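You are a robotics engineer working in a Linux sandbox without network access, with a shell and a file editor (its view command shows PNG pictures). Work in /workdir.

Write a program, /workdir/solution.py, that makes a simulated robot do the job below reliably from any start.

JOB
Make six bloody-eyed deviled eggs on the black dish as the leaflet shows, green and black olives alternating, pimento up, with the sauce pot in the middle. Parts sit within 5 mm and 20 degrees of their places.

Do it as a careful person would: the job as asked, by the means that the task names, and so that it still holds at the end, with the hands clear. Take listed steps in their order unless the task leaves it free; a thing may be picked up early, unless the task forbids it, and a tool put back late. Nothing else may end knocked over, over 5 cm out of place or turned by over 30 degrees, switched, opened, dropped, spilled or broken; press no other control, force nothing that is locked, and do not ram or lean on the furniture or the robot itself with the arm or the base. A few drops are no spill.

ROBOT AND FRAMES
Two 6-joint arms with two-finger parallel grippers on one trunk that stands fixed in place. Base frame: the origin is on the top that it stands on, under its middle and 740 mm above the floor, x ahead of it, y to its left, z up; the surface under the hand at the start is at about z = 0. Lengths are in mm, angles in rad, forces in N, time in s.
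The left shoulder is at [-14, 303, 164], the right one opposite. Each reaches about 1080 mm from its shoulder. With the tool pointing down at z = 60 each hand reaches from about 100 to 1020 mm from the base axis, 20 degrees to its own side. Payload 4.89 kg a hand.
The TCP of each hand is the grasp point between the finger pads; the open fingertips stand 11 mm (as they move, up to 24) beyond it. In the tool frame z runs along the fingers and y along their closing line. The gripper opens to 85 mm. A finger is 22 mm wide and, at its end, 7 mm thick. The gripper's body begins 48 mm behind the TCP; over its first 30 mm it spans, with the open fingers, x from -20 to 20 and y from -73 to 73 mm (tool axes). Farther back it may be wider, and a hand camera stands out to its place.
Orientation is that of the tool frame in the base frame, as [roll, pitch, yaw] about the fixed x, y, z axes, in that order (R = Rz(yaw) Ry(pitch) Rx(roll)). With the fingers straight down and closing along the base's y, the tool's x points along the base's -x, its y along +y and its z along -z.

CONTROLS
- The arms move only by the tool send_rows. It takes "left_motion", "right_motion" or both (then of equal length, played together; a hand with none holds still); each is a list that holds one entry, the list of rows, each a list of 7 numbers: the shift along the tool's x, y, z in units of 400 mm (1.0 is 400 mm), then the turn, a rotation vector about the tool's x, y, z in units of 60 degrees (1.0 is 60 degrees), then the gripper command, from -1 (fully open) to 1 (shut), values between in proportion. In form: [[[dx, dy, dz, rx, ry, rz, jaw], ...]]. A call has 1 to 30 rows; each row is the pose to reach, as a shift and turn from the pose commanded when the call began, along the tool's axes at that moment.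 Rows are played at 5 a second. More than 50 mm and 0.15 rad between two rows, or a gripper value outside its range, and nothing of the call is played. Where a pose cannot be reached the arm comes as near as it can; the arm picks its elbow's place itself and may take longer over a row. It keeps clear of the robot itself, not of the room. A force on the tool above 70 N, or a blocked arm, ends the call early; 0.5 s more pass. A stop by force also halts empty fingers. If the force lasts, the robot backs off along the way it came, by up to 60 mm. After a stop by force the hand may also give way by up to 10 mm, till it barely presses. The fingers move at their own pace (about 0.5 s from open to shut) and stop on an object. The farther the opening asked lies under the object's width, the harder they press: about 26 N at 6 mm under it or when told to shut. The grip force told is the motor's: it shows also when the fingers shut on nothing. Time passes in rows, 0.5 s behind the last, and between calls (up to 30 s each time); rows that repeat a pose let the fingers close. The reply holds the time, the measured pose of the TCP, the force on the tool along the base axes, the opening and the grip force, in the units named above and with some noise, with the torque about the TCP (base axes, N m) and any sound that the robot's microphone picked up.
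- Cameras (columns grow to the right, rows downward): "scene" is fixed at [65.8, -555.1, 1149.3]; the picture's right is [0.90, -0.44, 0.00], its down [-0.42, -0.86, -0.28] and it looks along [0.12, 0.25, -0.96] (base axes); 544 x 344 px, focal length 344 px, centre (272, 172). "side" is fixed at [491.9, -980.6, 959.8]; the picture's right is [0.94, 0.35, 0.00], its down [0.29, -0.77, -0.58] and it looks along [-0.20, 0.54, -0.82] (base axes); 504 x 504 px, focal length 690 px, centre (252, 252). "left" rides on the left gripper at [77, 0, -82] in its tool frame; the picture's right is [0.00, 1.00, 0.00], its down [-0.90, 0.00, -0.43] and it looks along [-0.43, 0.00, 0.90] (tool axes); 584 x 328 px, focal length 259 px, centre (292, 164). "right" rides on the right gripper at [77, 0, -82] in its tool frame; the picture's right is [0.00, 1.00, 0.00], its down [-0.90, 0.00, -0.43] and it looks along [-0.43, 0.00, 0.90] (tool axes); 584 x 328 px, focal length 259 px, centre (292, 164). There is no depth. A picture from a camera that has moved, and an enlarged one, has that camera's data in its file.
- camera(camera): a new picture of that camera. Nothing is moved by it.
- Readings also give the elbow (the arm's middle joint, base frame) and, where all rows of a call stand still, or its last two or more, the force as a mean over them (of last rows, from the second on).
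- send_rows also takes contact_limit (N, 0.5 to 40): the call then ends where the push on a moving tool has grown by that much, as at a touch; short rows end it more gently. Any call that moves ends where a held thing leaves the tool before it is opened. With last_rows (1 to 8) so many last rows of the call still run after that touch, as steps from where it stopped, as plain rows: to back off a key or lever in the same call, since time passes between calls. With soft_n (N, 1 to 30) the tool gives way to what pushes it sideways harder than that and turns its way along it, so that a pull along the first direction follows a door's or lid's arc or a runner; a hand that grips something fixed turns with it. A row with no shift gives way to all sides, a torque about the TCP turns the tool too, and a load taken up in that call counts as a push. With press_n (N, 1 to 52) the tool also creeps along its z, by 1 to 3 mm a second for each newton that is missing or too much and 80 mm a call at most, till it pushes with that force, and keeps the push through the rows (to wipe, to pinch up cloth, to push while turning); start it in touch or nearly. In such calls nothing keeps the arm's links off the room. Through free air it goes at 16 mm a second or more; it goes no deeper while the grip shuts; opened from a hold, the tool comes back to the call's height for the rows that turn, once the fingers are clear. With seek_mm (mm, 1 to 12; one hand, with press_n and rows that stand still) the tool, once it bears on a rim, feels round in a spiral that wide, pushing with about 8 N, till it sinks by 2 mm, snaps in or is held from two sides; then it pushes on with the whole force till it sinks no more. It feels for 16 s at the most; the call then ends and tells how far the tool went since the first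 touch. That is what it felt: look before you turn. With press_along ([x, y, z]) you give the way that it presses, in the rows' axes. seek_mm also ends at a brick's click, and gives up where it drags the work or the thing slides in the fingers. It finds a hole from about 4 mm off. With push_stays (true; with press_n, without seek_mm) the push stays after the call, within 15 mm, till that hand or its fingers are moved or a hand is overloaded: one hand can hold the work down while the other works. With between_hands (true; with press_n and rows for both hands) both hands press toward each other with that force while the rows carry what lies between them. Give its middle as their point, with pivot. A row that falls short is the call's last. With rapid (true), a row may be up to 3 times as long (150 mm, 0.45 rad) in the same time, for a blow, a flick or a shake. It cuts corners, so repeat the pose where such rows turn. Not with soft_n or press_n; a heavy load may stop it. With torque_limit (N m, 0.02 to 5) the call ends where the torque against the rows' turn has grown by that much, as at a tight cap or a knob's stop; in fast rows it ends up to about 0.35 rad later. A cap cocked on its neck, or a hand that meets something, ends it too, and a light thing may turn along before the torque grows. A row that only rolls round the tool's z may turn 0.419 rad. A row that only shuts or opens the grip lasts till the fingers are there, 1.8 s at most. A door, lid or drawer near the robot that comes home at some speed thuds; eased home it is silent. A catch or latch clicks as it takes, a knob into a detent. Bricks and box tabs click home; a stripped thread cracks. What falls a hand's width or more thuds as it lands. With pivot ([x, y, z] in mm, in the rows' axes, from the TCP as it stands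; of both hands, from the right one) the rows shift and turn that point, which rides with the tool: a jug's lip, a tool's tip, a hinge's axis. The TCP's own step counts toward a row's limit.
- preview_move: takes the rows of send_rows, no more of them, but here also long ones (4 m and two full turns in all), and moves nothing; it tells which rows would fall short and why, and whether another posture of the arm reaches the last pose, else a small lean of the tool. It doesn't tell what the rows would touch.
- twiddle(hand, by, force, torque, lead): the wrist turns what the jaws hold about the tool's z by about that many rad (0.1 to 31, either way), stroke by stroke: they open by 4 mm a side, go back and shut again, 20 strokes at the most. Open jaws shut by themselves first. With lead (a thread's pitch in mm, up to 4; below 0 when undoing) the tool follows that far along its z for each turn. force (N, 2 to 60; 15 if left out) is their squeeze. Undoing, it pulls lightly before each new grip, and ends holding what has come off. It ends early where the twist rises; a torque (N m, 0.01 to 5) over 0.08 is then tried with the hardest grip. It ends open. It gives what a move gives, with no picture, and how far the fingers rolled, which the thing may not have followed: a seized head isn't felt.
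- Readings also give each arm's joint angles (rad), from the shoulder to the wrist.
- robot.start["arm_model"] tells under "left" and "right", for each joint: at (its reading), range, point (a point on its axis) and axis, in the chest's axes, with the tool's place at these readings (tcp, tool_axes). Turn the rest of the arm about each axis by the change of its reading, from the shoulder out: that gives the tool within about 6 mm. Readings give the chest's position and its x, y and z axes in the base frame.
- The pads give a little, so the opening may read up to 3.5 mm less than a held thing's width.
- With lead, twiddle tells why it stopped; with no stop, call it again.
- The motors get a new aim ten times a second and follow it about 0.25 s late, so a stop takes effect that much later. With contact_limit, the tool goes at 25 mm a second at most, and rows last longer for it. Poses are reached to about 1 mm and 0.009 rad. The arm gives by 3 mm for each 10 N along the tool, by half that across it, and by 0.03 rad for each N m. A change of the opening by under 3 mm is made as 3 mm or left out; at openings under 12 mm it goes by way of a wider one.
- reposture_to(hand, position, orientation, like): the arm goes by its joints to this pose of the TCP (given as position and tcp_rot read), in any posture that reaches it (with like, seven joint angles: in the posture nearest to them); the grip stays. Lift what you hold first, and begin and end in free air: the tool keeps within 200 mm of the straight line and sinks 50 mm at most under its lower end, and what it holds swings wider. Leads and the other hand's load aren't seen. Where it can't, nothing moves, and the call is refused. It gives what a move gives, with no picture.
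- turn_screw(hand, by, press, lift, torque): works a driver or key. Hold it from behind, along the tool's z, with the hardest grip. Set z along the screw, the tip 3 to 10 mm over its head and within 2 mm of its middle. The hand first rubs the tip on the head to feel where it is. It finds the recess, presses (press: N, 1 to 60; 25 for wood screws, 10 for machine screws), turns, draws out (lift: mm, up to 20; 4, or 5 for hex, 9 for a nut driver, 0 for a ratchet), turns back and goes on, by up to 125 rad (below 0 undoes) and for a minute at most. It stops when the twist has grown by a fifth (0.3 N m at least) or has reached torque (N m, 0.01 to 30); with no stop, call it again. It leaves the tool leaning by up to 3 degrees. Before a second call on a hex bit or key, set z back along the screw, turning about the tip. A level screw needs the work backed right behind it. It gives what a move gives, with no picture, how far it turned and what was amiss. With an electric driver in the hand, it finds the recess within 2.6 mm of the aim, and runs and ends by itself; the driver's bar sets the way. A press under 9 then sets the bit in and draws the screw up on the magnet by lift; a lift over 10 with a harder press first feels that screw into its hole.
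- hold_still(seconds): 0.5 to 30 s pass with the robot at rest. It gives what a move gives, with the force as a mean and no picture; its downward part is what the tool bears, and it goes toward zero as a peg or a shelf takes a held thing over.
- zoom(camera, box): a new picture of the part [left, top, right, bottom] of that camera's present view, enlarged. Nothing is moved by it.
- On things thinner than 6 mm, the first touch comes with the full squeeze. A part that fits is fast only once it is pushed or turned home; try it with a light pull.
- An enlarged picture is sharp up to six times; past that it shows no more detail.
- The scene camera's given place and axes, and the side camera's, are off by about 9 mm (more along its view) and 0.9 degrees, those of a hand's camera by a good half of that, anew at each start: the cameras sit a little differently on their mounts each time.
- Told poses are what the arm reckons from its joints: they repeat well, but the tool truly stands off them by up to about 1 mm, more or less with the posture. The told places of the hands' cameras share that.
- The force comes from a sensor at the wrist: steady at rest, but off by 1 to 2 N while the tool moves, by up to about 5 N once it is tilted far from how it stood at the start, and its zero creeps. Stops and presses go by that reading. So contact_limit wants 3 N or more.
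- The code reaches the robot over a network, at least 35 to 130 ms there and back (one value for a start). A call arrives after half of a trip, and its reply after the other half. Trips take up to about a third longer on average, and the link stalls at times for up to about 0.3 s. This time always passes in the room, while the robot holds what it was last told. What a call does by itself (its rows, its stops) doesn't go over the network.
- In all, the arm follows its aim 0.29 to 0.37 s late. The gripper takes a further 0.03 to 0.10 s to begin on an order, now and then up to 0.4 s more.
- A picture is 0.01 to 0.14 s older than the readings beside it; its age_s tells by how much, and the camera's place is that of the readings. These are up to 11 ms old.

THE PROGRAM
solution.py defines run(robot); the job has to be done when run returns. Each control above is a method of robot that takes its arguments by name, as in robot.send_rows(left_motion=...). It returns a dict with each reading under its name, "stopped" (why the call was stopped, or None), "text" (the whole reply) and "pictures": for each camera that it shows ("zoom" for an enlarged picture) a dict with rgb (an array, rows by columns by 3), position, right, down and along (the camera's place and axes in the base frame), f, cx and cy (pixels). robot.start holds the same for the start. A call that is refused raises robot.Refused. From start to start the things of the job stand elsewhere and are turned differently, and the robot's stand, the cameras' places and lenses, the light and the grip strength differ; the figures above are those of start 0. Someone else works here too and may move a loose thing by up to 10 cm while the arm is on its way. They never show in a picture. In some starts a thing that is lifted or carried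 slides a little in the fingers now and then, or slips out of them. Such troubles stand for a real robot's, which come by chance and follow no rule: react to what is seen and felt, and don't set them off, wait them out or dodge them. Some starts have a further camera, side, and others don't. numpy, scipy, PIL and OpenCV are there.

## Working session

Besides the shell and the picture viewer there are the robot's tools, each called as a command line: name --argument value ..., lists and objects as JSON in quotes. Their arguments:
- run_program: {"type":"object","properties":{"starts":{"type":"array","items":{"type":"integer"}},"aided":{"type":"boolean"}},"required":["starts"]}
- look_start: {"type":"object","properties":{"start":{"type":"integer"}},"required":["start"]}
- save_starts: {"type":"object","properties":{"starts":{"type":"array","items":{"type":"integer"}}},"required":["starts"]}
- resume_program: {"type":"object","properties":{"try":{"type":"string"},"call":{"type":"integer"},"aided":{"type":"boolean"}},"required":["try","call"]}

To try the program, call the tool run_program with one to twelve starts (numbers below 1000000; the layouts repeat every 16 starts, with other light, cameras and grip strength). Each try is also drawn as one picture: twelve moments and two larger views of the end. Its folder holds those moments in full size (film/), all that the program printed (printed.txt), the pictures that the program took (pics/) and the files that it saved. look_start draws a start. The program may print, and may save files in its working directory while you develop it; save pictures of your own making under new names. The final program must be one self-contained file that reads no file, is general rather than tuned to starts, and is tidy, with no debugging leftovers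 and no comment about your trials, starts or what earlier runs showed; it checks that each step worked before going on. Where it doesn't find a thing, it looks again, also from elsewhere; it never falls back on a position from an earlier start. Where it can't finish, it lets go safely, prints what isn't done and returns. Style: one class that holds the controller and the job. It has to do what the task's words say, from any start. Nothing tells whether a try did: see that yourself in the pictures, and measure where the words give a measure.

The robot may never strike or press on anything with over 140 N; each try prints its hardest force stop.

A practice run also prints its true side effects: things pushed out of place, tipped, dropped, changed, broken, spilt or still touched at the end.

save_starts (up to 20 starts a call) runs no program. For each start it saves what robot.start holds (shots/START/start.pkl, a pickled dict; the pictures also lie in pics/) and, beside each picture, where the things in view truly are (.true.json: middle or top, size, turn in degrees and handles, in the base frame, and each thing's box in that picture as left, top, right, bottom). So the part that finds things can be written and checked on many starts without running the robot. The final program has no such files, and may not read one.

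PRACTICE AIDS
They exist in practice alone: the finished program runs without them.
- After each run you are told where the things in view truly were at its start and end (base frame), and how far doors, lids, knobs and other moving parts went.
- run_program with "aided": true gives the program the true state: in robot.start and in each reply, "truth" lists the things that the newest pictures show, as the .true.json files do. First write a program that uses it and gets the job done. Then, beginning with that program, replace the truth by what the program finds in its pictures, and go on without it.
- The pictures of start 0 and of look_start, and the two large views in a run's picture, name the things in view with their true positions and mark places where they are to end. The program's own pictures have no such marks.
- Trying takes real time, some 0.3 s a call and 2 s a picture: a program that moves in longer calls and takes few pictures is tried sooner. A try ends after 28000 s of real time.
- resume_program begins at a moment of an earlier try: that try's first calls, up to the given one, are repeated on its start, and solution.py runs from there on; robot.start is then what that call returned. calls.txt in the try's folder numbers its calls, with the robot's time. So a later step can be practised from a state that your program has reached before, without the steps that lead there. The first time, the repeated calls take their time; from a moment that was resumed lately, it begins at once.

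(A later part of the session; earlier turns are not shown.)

run_program --starts '[0,1,2,3,4,5,6,7,10,12,15,9]' --aided true

```text
start 0: the simulator could not run this start; take another

start 1: the program ran to its end; ended at 445 s after 277 calls; force stops 0; side effects: none; picture: runs/013_start1/film.png
truly, at the start (base frame, mm): deviled egg dish middle [362.0, -116.0, 8.0], turned -95.0 degrees; dyed egg half middle [322.0, 109.0, 19.0], turned 46.0 degrees; yolk ball middle [192.0, -294.0, 15.0], turned -87.0 degrees; green olive middle [298.0, -294.0, 11.0], turned -87.0 degrees; dyed egg half middle [177.0, -202.0, 10.0], turned -31.0 degrees; yolk ball middle [195.0, -356.0, 15.0], turned -87.0 degrees; black olive middle [301.0, -350.0, 11.0], turned -87.0 degrees; dyed egg half middle [606.0, 140.0, 10.0], turned -36.0 degrees; yolk ball middle [199.0, -417.0, 15.0], turned -87.0 degrees; green olive middle [350.0, -403.0, 11.0], turned -87.0 degrees; dyed egg half middle [157.0, -43.0, 10.0], turned -10.0 degrees; yolk ball middle [250.0, -290.0, 15.0], turned -87.0 degrees; black olive middle [304.0, -406.0, 11.0], turned -87.0 degrees; dyed egg half middle [451.0, 105.0, 19.0], turned 78.0 degrees; yolk ball middle [253.0, -352.0, 15.0], turned -87.0 degrees; green olive middle [347.0, -347.0, 11.0], turned -87.0 degrees
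truly, at the end (base frame, mm): deviled egg dish middle [362.0, -116.0, 8.0], turned -95.0 degrees; dyed egg half middle [355.0, -184.0, 18.0], turned 84.0 degrees; yolk ball middle [192.0, -294.0, 15.0], turned -87.0 degrees; green olive middle [298.0, -294.0, 11.0], turned -87.0 degrees; dyed egg half middle [368.0, -48.0, 18.0], turned -96.0 degrees; yolk ball middle [195.0, -356.0, 15.0], turned -87.0 degrees; black olive middle [301.0, -350.0, 11.0], turned -87.0 degrees; dyed egg half middle [606.0, 140.0, 10.0], turned -36.0 degrees; yolk ball middle [199.0, -417.0, 15.0], turned -87.0 degrees; green olive middle [350.0, -403.0, 11.0], turned -87.0 degrees; dyed egg half middle [418.0, -155.0, 18.0], turned 145.0 degrees; yolk ball middle [250.0, -290.0, 15.0], turned -87.0 degrees; black olive middle [304.0, -406.0, 11.0], turned -87.0 degrees; dyed egg half middle [299.0, -144.0, 18.0], turned 25.0 degrees; yolk ball middle [253.0, -352.0, 15.0], turned -87.0 degrees; green olive middle [347.0, -347.0, 11.0], turned -87.0 degrees
Setback: the egg half was not where it had been
Setback: the egg half cannot be gripped
Setback: the egg half cannot be gripped
Setback: the egg half cannot be gripped
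Setback: the egg half cannot be gripped
Setback: the egg half cannot be gripped
Setback: the egg half cannot be gripped
Setback: the egg half cannot be gripped

start 2: the simulator could not run this start; take another

start 3: the program did not end by itself; ended at 119 s after 80 calls; force stops 0; side effects: none; picture: runs/013_start3/film.png
truly, at the start (base frame, mm): deviled egg dish middle [297.0, -159.0, 8.0], turned -90.0 degrees; dyed egg half middle [402.0, 114.0, 19.0], turned -27.0 degrees; yolk ball middle [188.0, -341.0, 15.0], turned -85.0 degrees; green olive middle [294.0, -337.0, 11.0], turned -85.0 degrees; dyed egg half middle [93.0, -205.0, 10.0], turned 154.0 degrees; yolk ball middle [194.0, -403.0, 15.0], turned -85.0 degrees; black olive middle [299.0, -393.0, 11.0], turned -85.0 degrees; dyed egg half middle [315.0, 141.0, 19.0], turned -106.0 degrees; yolk ball middle [199.0, -465.0, 15.0], turned -85.0 degrees; green olive middle [350.0, -444.0, 11.0], turned -85.0 degrees; dyed egg half middle [301.0, -10.0, 19.0], turned -4.0 degrees; yolk ball middle [245.0, -336.0, 15.0], turned -85.0 degrees; black olive middle [304.0, -449.0, 11.0], turned -85.0 degrees; dyed egg half middle [10.0, -105.0, 10.0], turned 170.0 degrees; yolk ball middle [251.0, -397.0, 15.0], turned -85.0 degrees; green olive middle [345.0, -389.0, 11.0], turned -85.0 degrees
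truly, at the end (base frame, mm): deviled egg dish middle [297.0, -159.0, 8.0], turned -90.0 degrees; dyed egg half middle [402.0, 114.0, 19.0], turned -27.0 degrees; yolk ball middle [188.0, -341.0, 15.0], turned -85.0 degrees; green olive middle [294.0, -337.0, 11.0], turned -85.0 degrees; dyed egg half middle [93.0, -205.0, 10.0], turned 154.0 degrees; yolk ball middle [194.0, -403.0, 15.0], turned -85.0 degrees; black olive middle [299.0, -393.0, 11.0], turned -85.0 degrees; dyed egg half middle [315.0, 141.0, 19.0], turned -106.0 degrees; yolk ball middle [199.0, -465.0, 15.0], turned -85.0 degrees; green olive middle [350.0, -444.0, 11.0], turned -85.0 degrees; dyed egg half middle [301.0, -10.0, 19.0], turned -4.0 degrees; yolk ball middle [245.0, -336.0, 15.0], turned -85.0 degrees; black olive middle [304.0, -449.0, 11.0], turned -85.0 degrees; dyed egg half middle [10.0, -105.0, 10.0], turned 170.0 degrees; yolk ball middle [251.0, -397.0, 15.0], turned -85.0 degrees; green olive middle [345.0, -389.0, 11.0], turned -85.0 degrees

start 4: the simulator could not run this start; take another

start 5: the program ran to its end; ended at 930 s after 573 calls; force stops 0; side effects: none; picture: runs/013_start5/film.png
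truly, at the start (base frame, mm): deviled egg dish middle [341.0, -159.0, 8.0], turned 180.0 degrees; dyed egg half middle [495.0, 149.0, 10.0], turned -152.0 degrees; yolk ball middle [185.0, -329.0, 15.0], turned -89.0 degrees; green olive middle [291.0, -333.0, 11.0], turned -89.0 degrees; dyed egg half middle [118.0, -27.0, 10.0], turned -64.0 degrees; yolk ball middle [186.0, -391.0, 15.0], turned -89.0 degrees; black olive middle [292.0, -389.0, 11.0], turned -89.0 degrees; dyed egg half middle [177.0, -204.0, 10.0], turned 7.0 degrees; yolk ball middle [187.0, -453.0, 15.0], turned -89.0 degrees; green olive middle [339.0, -445.0, 11.0], turned -89.0 degrees; dyed egg half middle [114.0, -121.0, 10.0], turned 26.0 degrees; yolk ball middle [243.0, -328.0, 15.0], turned -89.0 degrees; black olive middle [293.0, -445.0, 11.0], turned -89.0 degrees; dyed egg half middle [319.0, 145.0, 19.0], turned 33.0 degrees; yolk ball middle [244.0, -390.0, 15.0], turned -89.0 degrees; green olive middle [338.0, -389.0, 11.0], turned -89.0 degrees
truly, at the end (base frame, mm): deviled egg dish middle [341.0, -159.0, 8.0], turned 180.0 degrees; dyed egg half middle [274.0, -158.0, 18.0], turned 1.0 degrees; yolk ball middle [376.0, -219.0, 30.0], turned -90.0 degrees; green olive middle [307.0, -219.0, 44.0], turned -60.0 degrees; dyed egg half middle [376.0, -100.0, 18.0], turned 60.0 degrees; yolk ball middle [307.0, -218.0, 30.0], turned -61.0 degrees; black olive middle [274.0, -157.0, 44.0], turned -29.0 degrees; dyed egg half middle [307.0, -99.0, 18.0], turned 119.0 degrees; yolk ball middle [274.0, -158.0, 30.0], turned -56.0 degrees; green olive middle [410.0, -159.0, 44.0], turned -30.0 degrees; dyed egg half middle [376.0, -219.0, 18.0], turned 120.0 degrees;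 yolk ball middle [376.0, -100.0, 30.0], turned -60.0 degrees; black olive middle [375.0, -219.0, 44.0], turned -30.0 degrees; dyed egg half middle [307.0, -218.0, 18.0], turned 59.0 degrees; yolk ball middle [307.0, -99.0, 30.0], turned -89.0 degrees; green olive middle [307.0, -99.0, 44.0], turned -30.0 degrees
Setback: the yolk does not sit right

start 6: the simulator could not run this start; take another

start 7: the simulator could not run this start; take another

start 10: the program did not end by itself; ended at 423 s after 303 calls; force stops 0; side effects: none; picture: runs/013_start10/film.png
truly, at the start (base frame, mm): deviled egg dish middle [347.0, -109.0, 8.0], turned -90.0 degrees; dyed egg half middle [223.0, 184.0, 14.0], turned -76.0 degrees; yolk ball middle [223.0, -280.0, 15.0], turned -88.0 degrees; green olive middle [329.0, -282.0, 11.0], turned -88.0 degrees; dyed egg half middle [176.0, -155.0, 10.0], turned 17.0 degrees; yolk ball middle [226.0, -342.0, 15.0], turned -88.0 degrees; black olive middle [332.0, -338.0, 11.0], turned -88.0 degrees; dyed egg half middle [134.0, -31.0, 10.0], turned -58.0 degrees; yolk ball middle [228.0, -404.0, 15.0], turned -88.0 degrees; green olive middle [380.0, -392.0, 11.0], turned -88.0 degrees; dyed egg half middle [315.0, 57.0, 19.0], turned -78.0 degrees; yolk ball middle [281.0, -278.0, 15.0], turned -88.0 degrees; black olive middle [334.0, -393.0, 11.0], turned -88.0 degrees; dyed egg half middle [385.0, 205.0, 19.0], turned -128.0 degrees; yolk ball middle [284.0, -339.0, 15.0], turned -88.0 degrees; green olive middle [378.0, -336.0, 11.0], turned -88.0 degrees
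truly, at the end (base frame, mm): deviled egg dish middle [347.0, -109.0, 8.0], turned -90.0 degrees; dyed egg half middle [405.0, -76.0, 18.0], turned -147.0 degrees; yolk ball middle [223.0, -280.0, 15.0], turned -88.0 degrees; green olive middle [329.0, -282.0, 11.0], turned -88.0 degrees; dyed egg half middle [288.0, -74.0, 18.0], turned -30.0 degrees; yolk ball middle [347.0, -178.0, 31.0], turned -14.0 degrees; black olive middle [332.0, -337.0, 11.0], turned -88.0 degrees; dyed egg half middle [347.0, -41.0, 18.0], turned -90.0 degrees; yolk ball middle [289.0, -143.0, 30.0], turned -30.0 degrees; green olive middle [380.0, -392.0, 11.0], turned -88.0 degrees; dyed egg half middle [347.0, -178.0, 18.0], turned -90.0 degrees; yolk ball middle [281.0, -278.0, 15.0], turned -88.0 degrees; black olive middle [334.0, -393.0, 11.0], turned -88.0 degrees; dyed egg half middle [289.0, -143.0, 18.0], turned -150.0 degrees; yolk ball middle [284.0, -339.0, 15.0], turned -88.0 degrees; green olive middle [378.0, -336.0, 11.0], turned -88.0 degrees
Setback: the yolk was not where it had been

start 12: the program did not end by itself; ended at 113 s after 78 calls; force stops 0; side effects: none; picture: runs/013_start12/film.png
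truly, at the start (base frame, mm): deviled egg dish middle [380.0, -259.0, 8.0], turned -92.0 degrees; dyed egg half middle [399.0, 44.0, 19.0], turned 106.0 degrees; yolk ball middle [237.0, -439.0, 15.0], turned -84.0 degrees; green olive middle [343.0, -435.0, 11.0], turned -84.0 degrees; dyed egg half middle [304.0, 57.0, 19.0], turned -153.0 degrees; yolk ball middle [243.0, -501.0, 15.0], turned -84.0 degrees; black olive middle [348.0, -491.0, 11.0], turned -84.0 degrees; dyed egg half middle [200.0, -203.0, 10.0], turned -116.0 degrees; yolk ball middle [249.0, -563.0, 15.0], turned -84.0 degrees; green olive middle [400.0, -542.0, 11.0], turned -84.0 degrees; dyed egg half middle [323.0, -30.0, 19.0], turned 87.0 degrees; yolk ball middle [294.0, -434.0, 15.0], turned -84.0 degrees; black olive middle [354.0, -546.0, 11.0], turned -84.0 degrees; dyed egg half middle [615.0, 17.0, 10.0], turned 119.0 degrees; yolk ball middle [301.0, -495.0, 15.0], turned -84.0 degrees; green olive middle [394.0, -486.0, 11.0], turned -84.0 degrees
truly, at the end (base frame, mm): deviled egg dish middle [380.0, -259.0, 8.0], turned -92.0 degrees; dyed egg half middle [399.0, 44.0, 19.0], turned 106.0 degrees; yolk ball middle [237.0, -439.0, 15.0], turned -84.0 degrees; green olive middle [343.0, -435.0, 11.0], turned -84.0 degrees; dyed egg half middle [304.0, 57.0, 19.0], turned -153.0 degrees; yolk ball middle [243.0, -501.0, 15.0], turned -84.0 degrees; black olive middle [348.0, -491.0, 11.0], turned -84.0 degrees; dyed egg half middle [200.0, -203.0, 10.0], turned -116.0 degrees; yolk ball middle [249.0, -563.0, 15.0], turned -84.0 degrees; green olive middle [400.0, -542.0, 11.0], turned -84.0 degrees; dyed egg half middle [323.0, -30.0, 19.0], turned 87.0 degrees;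 yolk ball middle [294.0, -434.0, 15.0], turned -84.0 degrees; black olive middle [354.0, -546.0, 11.0], turned -84.0 degrees; dyed egg half middle [615.0, 17.0, 10.0], turned 119.0 degrees; yolk ball middle [301.0, -495.0, 15.0], turned -84.0 degrees; green olive middle [394.0, -486.0, 11.0], turned -84.0 degrees

start 15: the program ran to its end; ended at 909 s after 594 calls; force stops 0; side effects: none; picture: runs/013_start15/film.png
truly, at the start (base frame, mm): deviled egg dish middle [260.0, -351.0, 8.0], turned -86.0 degrees; dyed egg half middle [364.0, -34.0, 14.0], turned -41.0 degrees; yolk ball middle [229.0, -547.0, 15.0], turned -89.0 degrees; green olive middle [335.0, -551.0, 11.0], turned -89.0 degrees; dyed egg half middle [449.0, -434.0, 10.0], turned -61.0 degrees; yolk ball middle [230.0, -609.0, 15.0], turned -89.0 degrees; black olive middle [336.0, -607.0, 11.0], turned -89.0 degrees; dyed egg half middle [328.0, -179.0, 19.0], turned 3.0 degrees; yolk ball middle [232.0, -671.0, 15.0], turned -89.0 degrees; green olive middle [383.0, -662.0, 11.0], turned -89.0 degrees; dyed egg half middle [446.0, -330.0, 10.0], turned -117.0 degrees; yolk ball middle [287.0, -546.0, 15.0], turned -89.0 degrees; black olive middle [337.0, -663.0, 11.0], turned -89.0 degrees; dyed egg half middle [177.0, -95.0, 10.0], turned -168.0 degrees; yolk ball middle [288.0, -608.0, 15.0], turned -89.0 degrees; green olive middle [382.0, -606.0, 11.0], turned -89.0 degrees
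truly, at the end (base frame, mm): deviled egg dish middle [260.0, -351.0, 8.0], turned -86.0 degrees; dyed egg half middle [317.0, -314.0, 18.0], turned -148.0 degrees; yolk ball middle [203.0, -389.0, 31.0], turned -11.0 degrees; green olive middle [202.0, -389.0, 44.0], turned -26.0 degrees; dyed egg half middle [320.0, -381.0, 18.0], turned -26.0 degrees; yolk ball middle [199.0, -321.0, 31.0], turned -9.0 degrees; black olive middle [199.0, -321.0, 44.0], turned 6.0 degrees; dyed egg half middle [203.0, -389.0, 18.0], turned 34.0 degrees; yolk ball middle [320.0, -381.0, 31.0], turned -42.0 degrees; green olive middle [321.0, -381.0, 44.0], turned 19.0 degrees; dyed egg half middle [255.0, -283.0, 18.0], turned -86.0 degrees; yolk ball middle [265.0, -419.0, 30.0], turned -114.0 degrees; black olive middle [316.0, -314.0, 44.0], turned -26.0 degrees; dyed egg half middle [199.0, -321.0, 18.0], turned 153.0 degrees; yolk ball middle [255.0, -283.0, 30.0], turned 36.0 degrees; green olive middle [255.0, -284.0, 44.0], turned -25.0 degrees
Setback: the fingers found no egg half
Setback: the egg half was not where it had been
Setback: the egg half slipped out

start 9: the program ran to its end; ended at 1017 s after 591 calls; force stops 0; side effects: none; picture: runs/013_start9/film.png
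truly, at the start (base frame, mm): deviled egg dish middle [257.0, -309.0, 8.0], turned -5.0 degrees; dyed egg half middle [337.0, -18.0, 19.0], turned 3.0 degrees; yolk ball middle [282.0, -479.0, 15.0], turned -96.0 degrees; green olive middle [387.0, -495.0, 11.0], turned -96.0 degrees; dyed egg half middle [348.0, -118.0, 19.0], turned -35.0 degrees; yolk ball middle [276.0, -541.0, 15.0], turned -96.0 degrees; black olive middle [381.0, -551.0, 11.0], turned -96.0 degrees; dyed egg half middle [78.0, -79.0, 10.0], turned 93.0 degrees; yolk ball middle [270.0, -603.0, 15.0], turned -96.0 degrees; green olive middle [422.0, -611.0, 11.0], turned -96.0 degrees; dyed egg half middle [435.0, -18.0, 19.0], turned 121.0 degrees; yolk ball middle [340.0, -485.0, 15.0], turned -96.0 degrees; black olive middle [376.0, -607.0, 11.0], turned -96.0 degrees; dyed egg half middle [425.0, -306.0, 10.0], turned 102.0 degrees; yolk ball middle [334.0, -546.0, 15.0], turned -96.0 degrees; green olive middle [427.0, -556.0, 11.0], turned -96.0 degrees
truly, at the end (base frame, mm): deviled egg dish middle [257.0, -309.0, 8.0], turned -5.0 degrees; dyed egg half middle [337.0, -18.0, 19.0], turned 3.0 degrees; yolk ball middle [282.0, -479.0, 15.0], turned -96.0 degrees; green olive middle [387.0, -495.0, 11.0], turned -96.0 degrees; dyed egg half middle [348.0, -118.0, 19.0], turned -35.0 degrees; yolk ball middle [276.0, -541.0, 15.0], turned -96.0 degrees; black olive middle [381.0, -551.0, 11.0], turned -96.0 degrees; dyed egg half middle [78.0, -79.0, 10.0], turned 93.0 degrees; yolk ball middle [270.0, -603.0, 15.0], turned -96.0 degrees; green olive middle [422.0, -611.0, 11.0], turned -96.0 degrees; dyed egg half middle [435.0, -18.0, 19.0], turned 121.0 degrees; yolk ball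 middle [340.0, -485.0, 15.0], turned -96.0 degrees; black olive middle [376.0, -607.0, 11.0], turned -96.0 degrees; dyed egg half middle [425.0, -306.0, 10.0], turned 102.0 degrees; yolk ball middle [334.0, -546.0, 15.0], turned -96.0 degrees; green olive middle [427.0, -556.0, 11.0], turned -96.0 degrees
Setback: the hand did not arrive (None)
Setback: the hand did not arrive (None)
Setback: the hand did not arrive (None)
Setback: the hand did not arrive (None)
Setback: the hand did not arrive (None)
Setback: the hand did not arrive (None)
Setback: the hand did not arrive (None)
Setback: the hand did not arrive (None)
```

```bash
cd /workdir; for s in 3 12 10; do echo == $s; ls -la --time-style=full-iso runs/013_start$s | tail -7; tail -3 runs/013_start$s/printed.txt; tail -3 runs/013_start$s/log.txt; done; free -m; nproc; ls runs | tail -12
```

```text
== 3
-rw-r--r--  1 agent agent    1469 1970-01-01 00:00:00.000000000 +0000 calls.txt
drwxr-xr-x  2 agent agent    4096 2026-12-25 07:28:27.079209440 +0000 film
-rw-r--r--  1 agent agent 1758308 1970-01-01 00:00:00.000000000 +0000 film.png
-rw-r--r--  1 agent agent     221 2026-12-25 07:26:07.003215731 +0000 log.txt
drwxr-xr-x  2 agent agent    4096 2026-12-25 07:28:19.975209759 +0000 pics
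-rw-r--r--  1 agent agent       0 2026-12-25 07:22:58.282689893 +0000 printed.txt
-rw-r--r--  1 agent agent   63522 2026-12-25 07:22:57.964313090 +0000 solution.py
[103.3] mount 133 [-0.35  1.21 -0.36  0.54  0.6  -0.29] miss 0.19
[103.3] mount 129 [-0.32  1.2  -0.18  0.54  0.59 -0.29] miss 0.17
[119.1] dish (297.0 -160.1 14.9 | yaw -30 tilt 0.2) 0.94 [([297.0, -159.0, 8.0], -90.0)]
== 12
-rw-r--r--  1 agent agent    1431 1970-01-01 00:00:00.000000000 +0000 calls.txt
drwxr-xr-x  2 agent agent    4096 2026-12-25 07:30:13.479204662 +0000 film
-rw-r--r--  1 agent agent 1807826 1970-01-01 00:00:00.000000000 +0000 film.png
-rw-r--r--  1 agent agent     221 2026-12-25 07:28:35.819209048 +0000 log.txt
drwxr-xr-x  2 agent agent    4096 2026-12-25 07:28:19.987209759 +0000 pics
-rw-r--r--  1 agent agent       0 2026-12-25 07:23:23.923879385 +0000 printed.txt
-rw-r--r--  1 agent agent   63522 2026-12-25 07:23:23.603305310 +0000 solution.py
[ 98.4] mount 113 [ 2.24  3.57  3.24 -0.19  0.18  0.29] miss 0.17
[ 98.4] mount 106 [ 2.26  3.57  3.39 -0.18  0.17  0.29] miss 0.16
[112.8] dish (380.9 -260.1 14.9 | yaw -32 tilt 0.1) 0.92 [([380.0, -259.0, 8.0], -92.0)]
== 10
-rw-r--r--  1 agent agent    6078 1970-01-01 00:00:00.000000000 +0000 calls.txt
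drwxr-xr-x  2 agent agent    4096 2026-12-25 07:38:45.723181658 +0000 film
-rw-r--r--  1 agent agent 1731044 1970-01-01 00:00:00.000000000 +0000 film.png
-rw-r--r--  1 agent agent    8161 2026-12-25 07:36:00.351189084 +0000 log.txt
drwxr-xr-x  2 agent agent   12288 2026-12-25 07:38:26.331182528 +0000 pics
-rw-r--r--  1 agent agent      44 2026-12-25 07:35:36.035190176 +0000 printed.txt
-rw-r--r--  1 agent agent   63522 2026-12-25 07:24:05.916899958 +0000 solution.py
Setback: the yolk was not where it had been
[409.4]   seat (347.8 -176.3 42.7 | yaw -90 tilt 0.1) ['0.70', '0.79'] dish (347.4 -107.9 15.6 | yaw -30 tilt 0.1)
[414.3]   lower short 1.4  (349.5 -175.0 57.6 | yaw 45 tilt 26) 27.9 5.0
[417.2]   DONE 0.95 (0.4 0.1 1.5 | yaw 164 tilt 2.5)   TRUE err [0.3 1.3 2.1] yaw -14.0 tilt 3 yolk  pic 110
               total        used        free      shared  buff/cache   available
Mem:            3984         362        3320          13         529        3622
Swap:              0           0           0
2
013_start0
013_start1
013_start10
013_start12
013_start15
013_start2
013_start3
013_start4
013_start5
013_start6
013_start7
013_start9
```

```bash
cd /workdir && ls -la --time-style=full-iso runs/013_start*/log.txt | cut -c30-; for s in 0 1 2 4 5 6 7 10 15; do echo == $s $(grep -c squeeze runs/013_start$s/log.txt) grips, $(grep -c "row 3 (right hand): the held" runs/013_start$s/log.txt) closing stops, $(grep -c lose_hold runs/013_start$s/log.txt) lost;  grep -E '!!|STOP' runs/013_start$s/log.txt | grep -v "Not done" | cut -c1-170 | head -8; done; grep -h -E "squeeze|jaw" runs/013_start{0,2,4,5,6}/log.txt | cut -c9-40 | awk '{print $1,$2,$4}' | sort -k2,2n -k3,3n | awk '{a[$1" "$2]=a[$1" "$2]" "$3} END{for(k in a) print k":"a[k]}' | sort -k2,2n
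```

```text
1 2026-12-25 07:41:19.603174747 +0000 runs/013_start0/log.txt
5 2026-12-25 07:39:22.619180001 +0000 runs/013_start1/log.txt
1 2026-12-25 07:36:00.351189084 +0000 runs/013_start10/log.txt
1 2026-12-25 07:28:35.819209048 +0000 runs/013_start12/log.txt
3 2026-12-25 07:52:32.471144529 +0000 runs/013_start15/log.txt
4 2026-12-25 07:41:11.003175133 +0000 runs/013_start2/log.txt
1 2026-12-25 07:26:07.003215731 +0000 runs/013_start3/log.txt
2 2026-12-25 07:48:02.523156652 +0000 runs/013_start4/log.txt
8 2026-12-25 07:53:47.095141178 +0000 runs/013_start5/log.txt
1 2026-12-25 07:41:18.927174777 +0000 runs/013_start6/log.txt
6 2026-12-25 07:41:20.007174729 +0000 runs/013_start7/log.txt
8 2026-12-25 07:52:28.203144721 +0000 runs/013_start9/log.txt
== 0 13 grips, 0 closing stops, 0 lost
== 1 5 grips, 0 closing stops, 0 lost
[184.3] !! Setback: the egg half was not where it had been pic 53 ['make', 'fill', 'examine', 'lose_sight'] (370.0 8.8 214.1 | yaw 29 tilt 0)
[330.8] !! Setback: the egg half cannot be gripped pic 89 ['make', 'fill'] (525.4 87.4 201.5 | yaw 120 tilt 0)
[347.0] !! Setback: the egg half cannot be gripped pic 93 ['make', 'fill'] (525.7 87.8 201.0 | yaw 120 tilt 0)
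[363.9] !! Setback: the egg half cannot be gripped pic 97 ['make', 'fill'] (525.3 86.2 203.3 | yaw 120 tilt 0)
[379.5] !! Setback: the egg half cannot be gripped pic 101 ['make', 'fill'] (525.3 85.8 202.3 | yaw 120 tilt 0)
[395.6] !! Setback: the egg half cannot be gripped pic 105 ['make', 'fill'] (525.3 86.7 202.9 | yaw 120 tilt 0)
[416.0] !! Setback: the egg half cannot be gripped pic 109 ['make', 'fill'] (525.0 86.2 203.1 | yaw 120 tilt 0)
[436.0] !! Setback: the egg half cannot be gripped pic 113 ['make', 'fill'] (525.7 87.1 202.5 | yaw 120 tilt 0)
== 2 12 grips, 0 closing stops, 0 lost
== 4 11 grips, 1 closing stops, 2 lost
[213.7] !! Setback: the egg half slipped out pic 59 ['make', 'fill', 'pick', 'move', 'follow', 'play', 'lose_hold'] (92.2 -147.2 74.3 | yaw 94 tilt 0)
[391.1] !! Setback: the hand did not arrive (None) pic 99 ['make', 'fill', 'pick', 'travel', 'follow'] (95.1 -555.9 81.8 | yaw -31 tilt 40)
[406.5] !! Setback: the hand did not arrive (None) pic 103 ['make', 'fill', 'pick', 'travel', 'follow'] (91.6 -556.6 81.0 | yaw -35 tilt 40)
[421.1] !! Setback: the hand did not arrive (None) pic 107 ['make', 'fill', 'pick', 'travel', 'follow'] (91.6 -556.0 81.9 | yaw -34 tilt 40)
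[436.2] !! Setback: the hand did not arrive (None) pic 111 ['make', 'fill', 'pick', 'travel', 'follow'] (91.2 -557.2 81.2 | yaw -34 tilt 40)
[480.7] !! Setback: the hand did not arrive (None) pic 115 ['make', 'fill', 'pick', 'travel', 'follow'] (91.3 -556.0 81.6 | yaw -34 tilt 40)
[496.1] !! Setback: the hand did not arrive (None) pic 119 ['make', 'fill', 'pick', 'travel', 'follow'] (90.0 -553.3 83.3 | yaw -47 tilt 34)
== 5 20 grips, 0 closing stops, 0 lost
[461.8]   lower short 1.9 STOP (274.5 -155.9 55.7 | yaw 60 tilt 11) 28.7 3.4
[473.1] !! Setback: the yolk does not sit right pic 106 ['make', 'fill', 'confirm'] (307.9 -93.4 88.8 | yaw 51 tilt 40)
[923.9]   lower short 0.6 STOP (343.0 -157.5 47.7 | yaw 30 tilt 1) 45.2 17.1
== 6 13 grips, 0 closing stops, 0 lost
[116.0] !! Setback: the hand did not arrive (None) pic 36 ['make', 'take_stock', 'find_dish', 'look_round', 'stereo_pair', 'move', 'follow'] (169.7 -298.1 178.1 | yaw 102
== 7 12 grips, 0 closing stops, 0 lost
[537.8] !! Setback: the yolk was not where it had been pic 126 ['make', 'fill', 'examine', 'lose_sight'] (242.4 -222.3 197.5 | yaw 52 tilt 26)
[573.3]   lower short 1.8 STOP (345.8 -47.6 56.7 | yaw 57 tilt 7) 27.9 4.5
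[584.5] !! Setback: the yolk does not sit right pic 138 ['make', 'fill', 'confirm'] (367.5 5.3 106.4 | yaw 53 tilt 26)
[609.0] !! Setback: the egg half on the dish does not look right pic 145 ['make', 'fill', 'set_down', 'check_seat'] (360.0 -22.0 99.2 | yaw 57 tilt 0)
== 10 8 grips, 1 closing stops, 0 lost
[387.9] !! Setback: the yolk was not where it had been pic 102 ['make', 'fill', 'examine', 'lose_sight'] (267.4 -221.9 184.4 | yaw 60 tilt 40)
== 15 21 grips, 4 closing stops, 2 lost
[186.6] !! Setback: the fingers found no egg half pic 43 ['make', 'fill', 'pick', 'squeeze'] (330.9 -178.0 43.1 | yaw 3 tilt 26)
[204.5] !! Setback: the egg half was not where it had been pic 51 ['make', 'fill', 'examine', 'lose_sight'] (404.3 -142.9 210.1 | yaw 7 tilt 26)
[315.6] !! Setback: the egg half slipped out pic 80 ['make', 'fill', 'pick', 'move', 'follow', 'play', 'lose_hold'] (446.0 -330.1 78.5 | yaw 63 tilt 9)
squeeze 15.1: 5.0
squeeze 15.5: 5.2
jaw 15.6: 2.7
squeeze 15.6: 4.5
squeeze 15.8: 5.6
jaw 16.2: 2.0 2.3 2.6 3.2
squeeze 16.2: 3.5 3.6 4.0 4.0
squeeze 25.6: 5.8
squeeze 25.7: 5.5
squeeze 25.8: 4.0 4.7
squeeze 25.9: 3.8
jaw 26.0: 3.0
squeeze 26.0: 3.6 4.1
squeeze 26.1: 3.9 3.9 4.0 4.4 4.5
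squeeze 26.2: 4.3 4.5 4.5 5.0 6.7
jaw 26.6: 1.3 1.5 1.7 1.8 2.5 2.5 2.5 2.6 2.7 2.7 2.8 2.8 3.0 3.1 3.1 3.2 3.2
squeeze 26.6: 3.3 3.3 3.5 3.5 3.5 3.6 3.7 3.9 3.9 4.1 4.1 4.7
squeeze 38.9: 3.6 4.0 5.5
squeeze 39.0: 3.6 4.7
jaw 39.4: 2.7 2.8 3.0 3.1 3.2
squeeze 39.4: 3.3 3.5 3.6 3.6 3.6 3.7 4.0 4.0 4.1 4.2 4.3 4.4 4.4 4.8 5.6 5.6 5.7 5.7 6.0
squeeze 40.0: 18.0
squeeze 51.9: 3.3 3.5
squeeze 52.0: 4.7
jaw 52.4: 2.6 2.6 3.1
squeeze 52.4: 3.7 4.0 4.2 4.4
```

```bash
cd /workdir && awk 'NR>22' runs/013_start15/log.txt | sed -n 1,75p | cut -c1-190; echo; grep -h "hold" runs/013_start{0,1,2,4,5,6,7,10,15}/log.txt | awk '$3<0.8 || $0 ~ /tilt ([4-9]|[1-9][0-9]) /' | cut -c1-150
```

```text
[127.2] cloud 19174 wall 650 cpu 64
[164.0] examine egg half  (328.1 -178.5 28.4 | yaw 4 tilt 0.0) 0.94   TRUE err [ 0.1  0.5 -0.6] yaw 3.0 tilt 0 dyed  pic 42
[164.0]   grip (330.5 -178.3 42.8 | yaw 4 tilt 26) w 42.0 cost 0.91 26.0 0
[186.6] !! Setback: the fingers found no egg half pic 43 ['make', 'fill', 'pick', 'squeeze'] (330.9 -178.0 43.1 | yaw 3 tilt 26)
[196.3]   lose_sight (332.1 -174.0 18.4 | yaw -23 tilt 65.9) 0.10   TRUE ? pic 47
[204.5] searched (328.1 -178.5 28.3 | yaw 3 tilt 180) missing [0, 0, 0, 0] last [('egg half', '', '(378.1 -122.2 28.2 | yaw 13 tilt 0.0)')] pic 51
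[204.5] !! Setback: the egg half was not where it had been pic 51 ['make', 'fill', 'examine', 'lose_sight'] (404.3 -142.9 210.1 | yaw 7 tilt 26)
[212.0] examine egg half  (378.3 -122.5 28.5 | yaw 15 tilt 0.0) 0.91   TRUE err [ 0.3  0.5 -0.5] yaw 16.0 tilt 0 dyed  pic 55
[212.0]   grip (380.7 -121.8 42.9 | yaw 15 tilt 26) w 42.0 cost 0.91 26.0 0
[219.3]   squeeze 39.4 41.2 5.3 last fit 0.92
[224.1]   hold 0.81 [-0.18  0.53  0.09 -1.28  0.12  0.04]   TRUE err [-0.4  0.8 -0.6] yaw 34.0 tilt 1 dyed  pic 57
[224.1]   seat (202.8 -388.6 28.4 | yaw -146 tilt 0.1) ['0.81', '0.92'] dish (259.5 -350.9 15.4 | yaw -26 tilt 0.1)
[229.5]   lower short 0.1  (204.8 -387.4 43.7 | yaw 34 tilt 26) 41.2 5.9
[232.6]   DONE 0.75 (0.5 0.1 0.6 | yaw -180 tilt 0.3)   TRUE err [-0.6  0.   1.1] yaw 34.0 tilt 0 dyed  pic 59
[241.4] examine egg half  (177.5 -94.5 19.8 | yaw 12 tilt 0.0) 0.91   TRUE err [ 0.5  0.5 -0.2] yaw -168.0 tilt 0 dyed  pic 63
[241.4]   grip (177.2 -93.1 32.2 | yaw 102 tilt 26) w 55.0 cost 1.21 26.0 0
[249.8]   squeeze 52.4 54.0 5.0 last fit 0.89
[254.2]   hold 0.85 [ 0.03  0.22  0.26 -0.46  0.08 -0.55]   TRUE err [ 0.2  0.8 -0.9] yaw 153.0 tilt 0 dyed  pic 65
[254.2]   seat (198.6 -320.5 28.6 | yaw 154 tilt 0.1) ['0.85', '0.82'] dish (259.4 -350.8 15.6 | yaw -26 tilt 0.1)
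[259.4]   lower short 0.6  (199.7 -319.7 42.3 | yaw 63 tilt 26) 54.0 4.9
[262.5]   DONE 0.80 (-0.3 0.4 0.7 | yaw 180 tilt 0.1)   TRUE err [-0.3 -0.   1.3] yaw 153.0 tilt 0 dyed  pic 67
[271.6] examine egg half  (471.1 -145.8 28.5 | yaw 43 tilt 0.0) 0.95   TRUE ? pic 71
[271.6]   grip (471.2 -145.9 40.6 | yaw 118 tilt 18) w 54.2 cost 2.68 18.0 0
[280.4]     jaw 51.6 52.4 2.4
[283.6]   squeeze 51.0 52.4 3.5 last fit 0.92
[289.7]   hold 0.84 [ 0.89 -0.05  0.24  0.33  0.85 -0.42]   TRUE ? pic 73
[289.7]   seat (263.6 -419.5 28.5 | yaw -86 tilt 0.1) ['0.84', '0.84'] dish (259.4 -351.6 15.3 | yaw -26 tilt 0.1)
[295.0]   lower short 1.0  (264.7 -418.7 41.4 | yaw -12 tilt 17) 52.4 3.2
[298.1]   DONE 0.92 (-1.1 0.4 0.5 | yaw -0 tilt 0.2)   TRUE ? pic 75
[305.2] examine egg half  (445.7 -330.5 20.1 | yaw 63 tilt 0.0) 0.96   TRUE err [-0.3 -0.5  0.1] yaw -117.0 tilt 0 dyed  pic 79
[305.2]   grip (445.7 -330.3 33.3 | yaw 63 tilt 9) w 42.0 cost 0.31 9.0 0
[314.3]   stopped: stopped in row 3 (right hand): the held thing left the tool; the commanded pose is now the measured one (446.0 -330.3 33.6 | yaw 63 tilt 9)
[314.3]   squeeze 39.4 41.2 4.4 last fit 0.94
[315.6]   lose_hold (446.0 -330.1 78.5 | yaw 63 tilt 9) stopped in row 4 (right hand): the held thing left the tool; the commanded pose is now the measured one 39.6 0.0
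[315.6] !! Setback: the egg half slipped out pic 80 ['make', 'fill', 'pick', 'move', 'follow', 'play', 'lose_hold'] (446.0 -330.1 78.5 | yaw 63 tilt 9)
[325.9] searched (446.0 -330.1 78.5 | yaw 63 tilt 9) missing [0, 0, 0, 0] last [('egg half', '', '(444.7 -330.0 20.0 | yaw 54 tilt 0.0)')] pic 84
[333.3] examine egg half  (444.9 -330.0 20.1 | yaw 63 tilt 0.0) 0.94   TRUE err [-0.1 -0.   0.1] yaw -117.0 tilt 0 dyed  pic 88
[333.3]   grip (445.0 -329.9 33.3 | yaw 63 tilt 9) w 42.0 cost 0.31 9.0 0
[340.9]   stopped: stopped in row 3 (right hand): the held thing left the tool; the commanded pose is now the measured one (445.1 -329.9 33.6 | yaw 63 tilt 9)
[340.9]   squeeze 39.4 41.2 5.9 last fit 0.94
[345.1]   hold 0.88 [-0.56 -0.01  0.31 -0.12  0.3   0.37]   TRUE err [ 0.4  1.2 -0.9] yaw -86.0 tilt 0 dyed  pic 90
[345.1]   seat (255.7 -282.8 28.3 | yaw 93 tilt 0.1) ['0.88', '0.92'] dish (259.7 -350.7 15.4 | yaw -27 tilt 0.1)
[350.3]   lower short 0.9  (255.4 -283.0 43.6 | yaw 94 tilt 9) 41.2 5.1
[353.4]   DONE 0.83 (-0.7 0.4 1.3 | yaw 1 tilt 0.9)   TRUE err [ 0.3 -0.6  1.6] yaw -86.0 tilt 0 dyed  pic 92
[361.2] examine egg half  (449.3 -433.5 19.8 | yaw 119 tilt 0.0) 0.98   TRUE err [ 0.3  0.5 -0.2] yaw -61.0 tilt 0 dyed  pic 96
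[361.2]   grip (449.4 -433.7 33.0 | yaw -61 tilt 9) w 42.0 cost 0.31 9.0 0
[370.5]   squeeze 39.4 41.2 4.8 last fit 0.95
[374.1]   hold 0.91 [-0.29 -0.01  0.15 -0.57  0.5   0.27]   TRUE err [ 0.1 -0.  -0.2] yaw -26.0 tilt 0 dyed  pic 98
[374.1]   seat (320.6 -381.5 28.5 | yaw -26 tilt 0.1) ['0.91', '0.90'] dish (259.6 -351.4 15.5 | yaw -26 tilt 0.1)
[379.3]   lower short 0.6  (320.4 -381.2 42.8 | yaw -26 tilt 9) 41.2 5.0
[382.4]   DONE 0.89 (-0.9 0.2 0.7 | yaw -180 tilt 0.0)   TRUE err [-0.1  0.1  1.2] yaw -26.0 tilt 0 dyed  pic 100
[390.0] examine egg half  (365.1 -28.5 21.9 | yaw 139 tilt 32.5) 0.87   TRUE err [ 0.4  0.2 -0.6] yaw -41.0 tilt 32 dyed  pic 104
[390.0]   grip (366.1 -21.5 32.8 | yaw 115 tilt 40) w 43.0 cost 2.10 9.0 0
[402.7]   stopped: stopped in row 3 (right hand): the held thing left the tool; the commanded pose is now the measured one (366.1 -21.6 32.8 | yaw 115 tilt 40)
[402.7]     jaw 40.4 41.2 2.0
[405.8]   squeeze 39.7 40.8 3.4 last fit 0.84
[411.9]   hold 0.88 [0.71 0.36 0.67 0.75 0.06 2.63]   TRUE err [-0.3  0.6 -0.3] yaw -149.0 tilt 1 dyed  pic 106
[411.9]   seat (316.5 -313.6 28.5 | yaw 33 tilt 0.1) ['0.88', '0.79'] dish (259.7 -351.0 15.6 | yaw -27 tilt 0.1)
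[417.2]   lower short 0.7  (318.1 -314.0 42.8 | yaw 20 tilt 9) 40.8 3.3
[420.3]   DONE 0.90 (-0.2 -0.4 0.7 | yaw -2 tilt 1.2)   TRUE err [-0.6 -0.1  1.2] yaw -148.0 tilt 0 dyed  pic 108
[427.7] examine yolk  (229.3 -546.6 26.6 | yaw -0 tilt 0.0) 0.92   TRUE err [0.3 0.4 0.6] yaw -89.0 tilt 0 yolk  pic 112
[427.7]   grip (231.4 -548.7 40.4 | yaw -45 tilt 26) w 29.0 cost 0.91 26.0 0
[437.2]   squeeze 26.6 27.9 4.7 last fit 0.90
[442.0]   hold 0.96 [-0.34  0.34 -0.16 -0.44  0.18 -0.21]   TRUE err [-0.   0.3  0.1] yaw -11.0 tilt 1 yolk  pic 114
[442.0]   seat (202.8 -388.8 42.9 | yaw -147 tilt 0.1) ['0.73', '0.79'] dish (259.3 -351.4 15.7 | yaw -27 tilt 0.1)
[447.2]   lower short 0.5  (205.4 -387.1 56.6 | yaw 33 tilt 26) 27.9 5.1
[450.3]   DONE 0.96 (0.5 -0.1 0.3 | yaw -135 tilt 1.2)   TRUE err [-0.7  0.1  1.2] yaw -11.0 tilt 2 yolk  pic 116
[457.0] examine yolk  (230.3 -608.6 26.5 | yaw -0 tilt 0.0) 0.92   TRUE err [0.3 0.3 0.5] yaw -89.0 tilt 0 yolk  pic 120
[457.0]   grip (232.5 -610.8 40.2 | yaw -45 tilt 26) w 29.0 cost 0.91 26.0 0
[465.8]   squeeze 26.6 27.9 4.4 last fit 0.93
[471.5]   hold 0.92 [-0.02  0.01 -0.02 -0.15  0.13 -0.07]   TRUE err [0.1 0.  0.5] yaw -10.0 tilt 1 yolk  pic 122
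[471.5]   seat (198.5 -320.9 43.1 | yaw 154 tilt 0.1) ['0.66', '0.65'] dish (259.0 -350.5 16.0 | yaw -26 tilt 0.1)
[477.8]   lower short 0.4  (200.9 -319.6 57.3 | yaw 34 tilt 26) 27.9 4.8
[481.3]   DONE 0.94 (-0.6 0.4 0.4 | yaw -75 tilt 0.8)   TRUE err [-0.7 -0.1  1.5] yaw -9.0 tilt 0 yolk  pic 124
[489.7] examine yolk  (287.0 -545.6 26.4 | yaw -0 tilt 0.0) 0.92   TRUE err [-0.   0.4  0.4] yaw -89.0 tilt 0 yolk  pic 128

[213.7]   lose_hold (92.2 -147.2 74.3 | yaw 94 tilt 0) stopped in row 4 (right hand): the held thing left the tool; the commanded pose is now the meas
[352.3]   hold 0.89 [-1.66  0.48 -0.19 -3.39  0.62 -1.97]   TRUE err [ 0.3  0.2 -0.2] yaw 60.0 tilt 4 dyed  pic 84
[425.7]   hold 0.59 [ 1.61 -0.34  0.33  1.51 -2.29  0.45]   TRUE err [-0.9 -2.8 -0.4] yaw -59.0 tilt 28 yolk  pic 100
[501.5]   hold 0.85 [-0.97  0.77 -0.66  2.59 -1.99  0.83]   TRUE err [0.2 0.3 0.1] yaw -55.0 tilt 4 yolk  pic 112
[613.2]   hold 0.77 [-0.21  0.1  -0.33  0.11  0.2  -0.  ]   TRUE err [-0.  -0.4 -0.4] yaw -34.0 tilt 0 yolk  pic 159
[566.6]   hold 0.65 [ 1.47 -0.28  0.49  3.91 -5.54  0.11]   TRUE err [-0.2 -2.9  0.3] yaw -49.0 tilt 26 yolk  pic 132
[609.0]   hold 0.73 [-1.42 -0.46 -2.54 -1.4  -8.48 -0.02]   TRUE err [-0.1 -1.5  2.1] yaw -48.0 tilt 13 yolk  pic 144
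[315.6]   lose_hold (446.0 -330.1 78.5 | yaw 63 tilt 9) stopped in row 4 (right hand): the held thing left the tool; the commanded pose is now the mea
```

```bash
cd /workdir && grep -B8 -A10 "lose_hold" runs/013_start4/log.txt | head -22 | cut -c1-190; echo; grep -B5 -A14 "425.7.   hold" runs/013_start5/log.txt | cut -c1-170; echo; grep -B9 -A12 "566.6.   hold" runs/013_start7/log.txt | cut -c1-170; grep -h "squeeze 5" -B2 runs/013_start{0,2,4,5,6}/log.txt | grep grip
```

```text
[174.8]   squeeze 39.4 41.1 4.2 last fit 0.96
[181.3]   hold 0.96 [ 0.31 -0.41 -0.06  1.28 -0.17  0.25]   TRUE err [ 0.4  0.1 -0.3] yaw -28.0 tilt 1 dyed  pic 52
[181.3]   seat (281.2 -314.7 27.8 | yaw 153 tilt 0.2) ['0.96', '0.88'] dish (341.5 -346.1 14.7 | yaw -27 tilt 0.2)
[187.6]   lower short 0.6  (281.6 -314.7 41.9 | yaw 153 tilt 9) 41.1 4.7
[191.0]   DONE 0.92 (-1.7 -0.3 0.6 | yaw 0 tilt 0.2)   TRUE err [ 0.8 -0.2  0.3] yaw -28.0 tilt 0 dyed  pic 54
[201.4] examine egg half  (92.5 -147.3 19.3 | yaw 4 tilt 0.0) 0.93   TRUE err [ 0.5 -0.3 -0.7] yaw -176.0 tilt 0 dyed  pic 58
[201.4]   grip (92.5 -147.3 28.8 | yaw 94 tilt 0) w 55.0 cost 0.30 0.0 0
[211.8]   squeeze 52.4 54.0 4.4 last fit 0.94
[213.7]   lose_hold (92.2 -147.2 74.3 | yaw 94 tilt 0) stopped in row 4 (right hand): the held thing left the tool; the commanded pose is now the measured one 52.8 0.0
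[213.7] !! Setback: the egg half slipped out pic 59 ['make', 'fill', 'pick', 'move', 'follow', 'play', 'lose_hold'] (92.2 -147.2 74.3 | yaw 94 tilt 0)
[225.4] searched (92.2 -147.2 74.3 | yaw 94 tilt 0) missing [0, 0, 0, 0] last [('egg half', '', '(99.4 -147.4 19.3 | yaw -8 tilt 0.0)')] pic 63
[235.1] examine egg half  (99.7 -147.5 20.1 | yaw 3 tilt 0.0) 0.97   TRUE err [ 0.8 -0.5  0.1] yaw -177.0 tilt 0 dyed  pic 67
[235.1]   grip (99.7 -147.5 29.6 | yaw 93 tilt 0) w 55.0 cost 0.30 0.0 0
[243.9]   stopped: stopped in row 3 (right hand): the held thing left the tool; the commanded pose is now the measured one (99.7 -147.4 28.5 | yaw 93 tilt 0)
[243.9]   squeeze 52.4 54.0 4.0 last fit 0.97
[249.9]   hold 0.94 [-1.2  -0.65  0.44  0.06  0.81  0.67]   TRUE err [ 0.9 -1.  -0.4] yaw 92.0 tilt 0 dyed  pic 69
[249.9]   seat (344.7 -415.0 27.9 | yaw -88 tilt 0.2) ['0.94', '0.91'] dish (341.7 -347.1 14.8 | yaw -28 tilt 0.2)
[256.0]   lower short 0.6  (344.1 -414.4 37.4 | yaw 3 tilt 1) 54.0 3.6
[259.3]   DONE 0.87 (0.1 0.2 0.7 | yaw 0 tilt 0.2)   TRUE err [-0.1 -1.   0.5] yaw 93.0 tilt 0 dyed  pic 71
[271.2] examine egg half  (302.6 -66.8 27.9 | yaw 66 tilt 0.0) 0.94   TRUE err [ 0.6 -0.8 -1.1] yaw 66.0 tilt 0 dyed  pic 75

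[394.6]   lower short 0.8  (310.6 -213.0 56.2 | yaw 59 tilt 33) 28.1 4.3
[397.9]   DONE 0.97 (0.4 0.2 0.3 | yaw 150 tilt 0.8)   TRUE err [-0.1  0.3  1.3] yaw -61.0 tilt 1 yolk  pic 94
[407.0] examine yolk  (190.2 -451.7 25.0 | yaw -1 tilt 28.0) 0.72   TRUE err [-1.9  0.3  0.3] yaw -89.0 tilt 0 yolk  pic 98
[407.0]   grip (196.3 -450.4 36.0 | yaw 29 tilt 37) w 29.0 cost 0.31 9.0 0
[419.0]   squeeze 26.6 28.7 3.3 last fit 0.68
[425.7]   hold 0.59 [ 1.61 -0.34  0.33  1.51 -2.29  0.45]   TRUE err [-0.9 -2.8 -0.4] yaw -59.0 tilt 28 yolk  pic 100
[425.7]   seat (273.5 -157.6 41.2 | yaw 180 tilt 0.2) ['0.77', '0.83'] dish (341.3 -158.2 14.3 | yaw -0 tilt 0.2)
[461.8]   lower short 1.9 STOP (274.5 -155.9 55.7 | yaw 60 tilt 11) 28.7 3.4
[473.1] examine yolk  (270.2 -160.1 40.7 | yaw 23 tilt 23.3) 0.70   TRUE err [ 0.2  0.1 -1.4] yaw -60.0 tilt 31 yolk  pic 106
[473.1] !! Setback: the yolk does not sit right pic 106 ['make', 'fill', 'confirm'] (307.9 -93.4 88.8 | yaw 51 tilt 40)
[485.5] examine yolk  (269.6 -160.5 41.7 | yaw 22 tilt 30.1) 0.87   TRUE err [0.6 0.4 0.2] yaw -60.0 tilt 31 yolk  pic 110
[485.5]   grip (265.2 -164.5 53.8 | yaw 53 tilt 13) w 29.0 cost 0.63 18.0 0
[494.2]     jaw 26.6 28.4 3.1
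[497.5]   squeeze 26.2 28.4 4.5 last fit 0.88
[501.5]   hold 0.85 [-0.97  0.77 -0.66  2.59 -1.99  0.83]   TRUE err [0.2 0.3 0.1] yaw -55.0 tilt 4 yolk  pic 112
[501.5]   seat (274.3 -156.7 41.1 | yaw 179 tilt 0.2) ['0.77', '0.81'] dish (341.8 -158.0 14.1 | yaw -1 tilt 0.2)
[507.5]   lower short 0.6  (275.2 -156.9 55.8 | yaw 59 tilt 20) 28.4 4.5
[510.9]   DONE 0.93 (-0.6 0.0 0.8 | yaw -150 tilt 0.8)   TRUE err [0.4 1.  0.9] yaw -56.0 tilt 0 yolk  pic 114
[519.6] examine yolk  (185.5 -328.2 25.9 | yaw -0 tilt 0.0) 0.94   TRUE err [ 0.5  0.8 -0.1] yaw -89.0 tilt 0 yolk  pic 118
[519.6]   grip (187.7 -326.0 39.6 | yaw 45 tilt 26) w 29.0 cost 0.91 26.0 0

[516.6]   lower short 0.2  (397.8 -154.3 57.4 | yaw 41 tilt 18) 27.9 2.4
[520.0]   DONE 0.96 (0.4 -0.3 0.6 | yaw 30 tilt 1.1)   TRUE ? pic 118
[528.3]   lose_sight (289.4 -354.6 21.2 | yaw -2 tilt 0.0) 0.04   TRUE ? pic 122
[537.8] searched (280.3 -351.4 26.2 | yaw -0 tilt 180) missing [0, 0, 0, 0] last [('yolk', '', '(227.9 -342.0 25.5 | yaw -6 tilt 34.8)')] pic 126
[537.8] !! Setback: the yolk was not where it had been pic 126 ['make', 'fill', 'examine', 'lose_sight'] (242.4 -222.3 197.5 | yaw 52 tilt 26)
[545.7] examine yolk  (227.4 -341.8 26.5 | yaw -4 tilt 26.1) 0.75   TRUE err [-1.6 -1.6  1.6] yaw -80.0 tilt 0 yolk  pic 130
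[545.7]   grip (230.4 -337.9 36.6 | yaw 31 tilt 26) w 29.0 cost 0.00 0.0 0
[554.8]     jaw 26.6 28.5 2.9
[558.2]   squeeze 26.1 27.9 4.9 last fit 0.70
[566.6]   hold 0.65 [ 1.47 -0.28  0.49  3.91 -5.54  0.11]   TRUE err [-0.2 -2.9  0.3] yaw -49.0 tilt 26 yolk  pic 132
[566.6]   seat (343.4 -49.3 42.6 | yaw 87 tilt 0.1) ['0.87', '0.84'] dish (338.9 -117.0 15.7 | yaw -33 tilt 0.1)
[573.3]   lower short 1.8 STOP (345.8 -47.6 56.7 | yaw 57 tilt 7) 27.9 4.5
[584.5] examine yolk  (342.5 -52.8 41.7 | yaw 24 tilt 25.9) 0.79   TRUE err [-0.1  0.  -0.2] yaw -48.0 tilt 28 yolk  pic 138
[584.5] !! Setback: the yolk does not sit right pic 138 ['make', 'fill', 'confirm'] (367.5 5.3 106.4 | yaw 53 tilt 26)
[592.8] examine yolk  (342.5 -52.8 41.9 | yaw 24 tilt 25.8) 0.78   TRUE err [-0.1 -0.  -0. ] yaw -48.0 tilt 28 yolk  pic 142
[592.8]   grip (342.1 -57.7 52.0 | yaw 45 tilt 26) w 29.0 cost 0.00 0.0 0
[601.6]     jaw 26.6 27.9 2.1
[605.1]   squeeze 25.9 27.6 4.6 last fit 0.78
[609.0]   hold 0.73 [-1.42 -0.46 -2.54 -1.4  -8.48 -0.02]   TRUE err [-0.1 -1.5  2.1] yaw -48.0 tilt 13 yolk  pic 144
[609.0] !! Setback: the egg half on the dish does not look right pic 145 ['make', 'fill', 'set_down', 'check_seat'] (360.0 -22.0 99.2 | yaw 57 tilt 0)
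[206.1]   grip (324.9 96.4 37.4 | yaw 114 tilt 0) w 55.0 cost 0.30 0.0 0
[278.7]   grip (402.6 162.8 29.4 | yaw 104 tilt 28) w 55.0 cost 0.61 -9.0 0
[201.4]   grip (92.5 -147.3 28.8 | yaw 94 tilt 0) w 55.0 cost 0.30 0.0 0
[235.1]   grip (99.7 -147.5 29.6 | yaw 93 tilt 0) w 55.0 cost 0.30 0.0 0
[185.9]   grip (496.1 149.3 29.6 | yaw -63 tilt 0) w 55.0 cost 0.30 0.0 0
[313.0]   grip (89.4 -152.1 32.1 | yaw 125 tilt 26) w 55.0 cost 1.21 26.0 0
[346.0]   grip (220.7 -56.1 40.0 | yaw 108 tilt 18) w 55.0 cost 0.93 18.0 0
```

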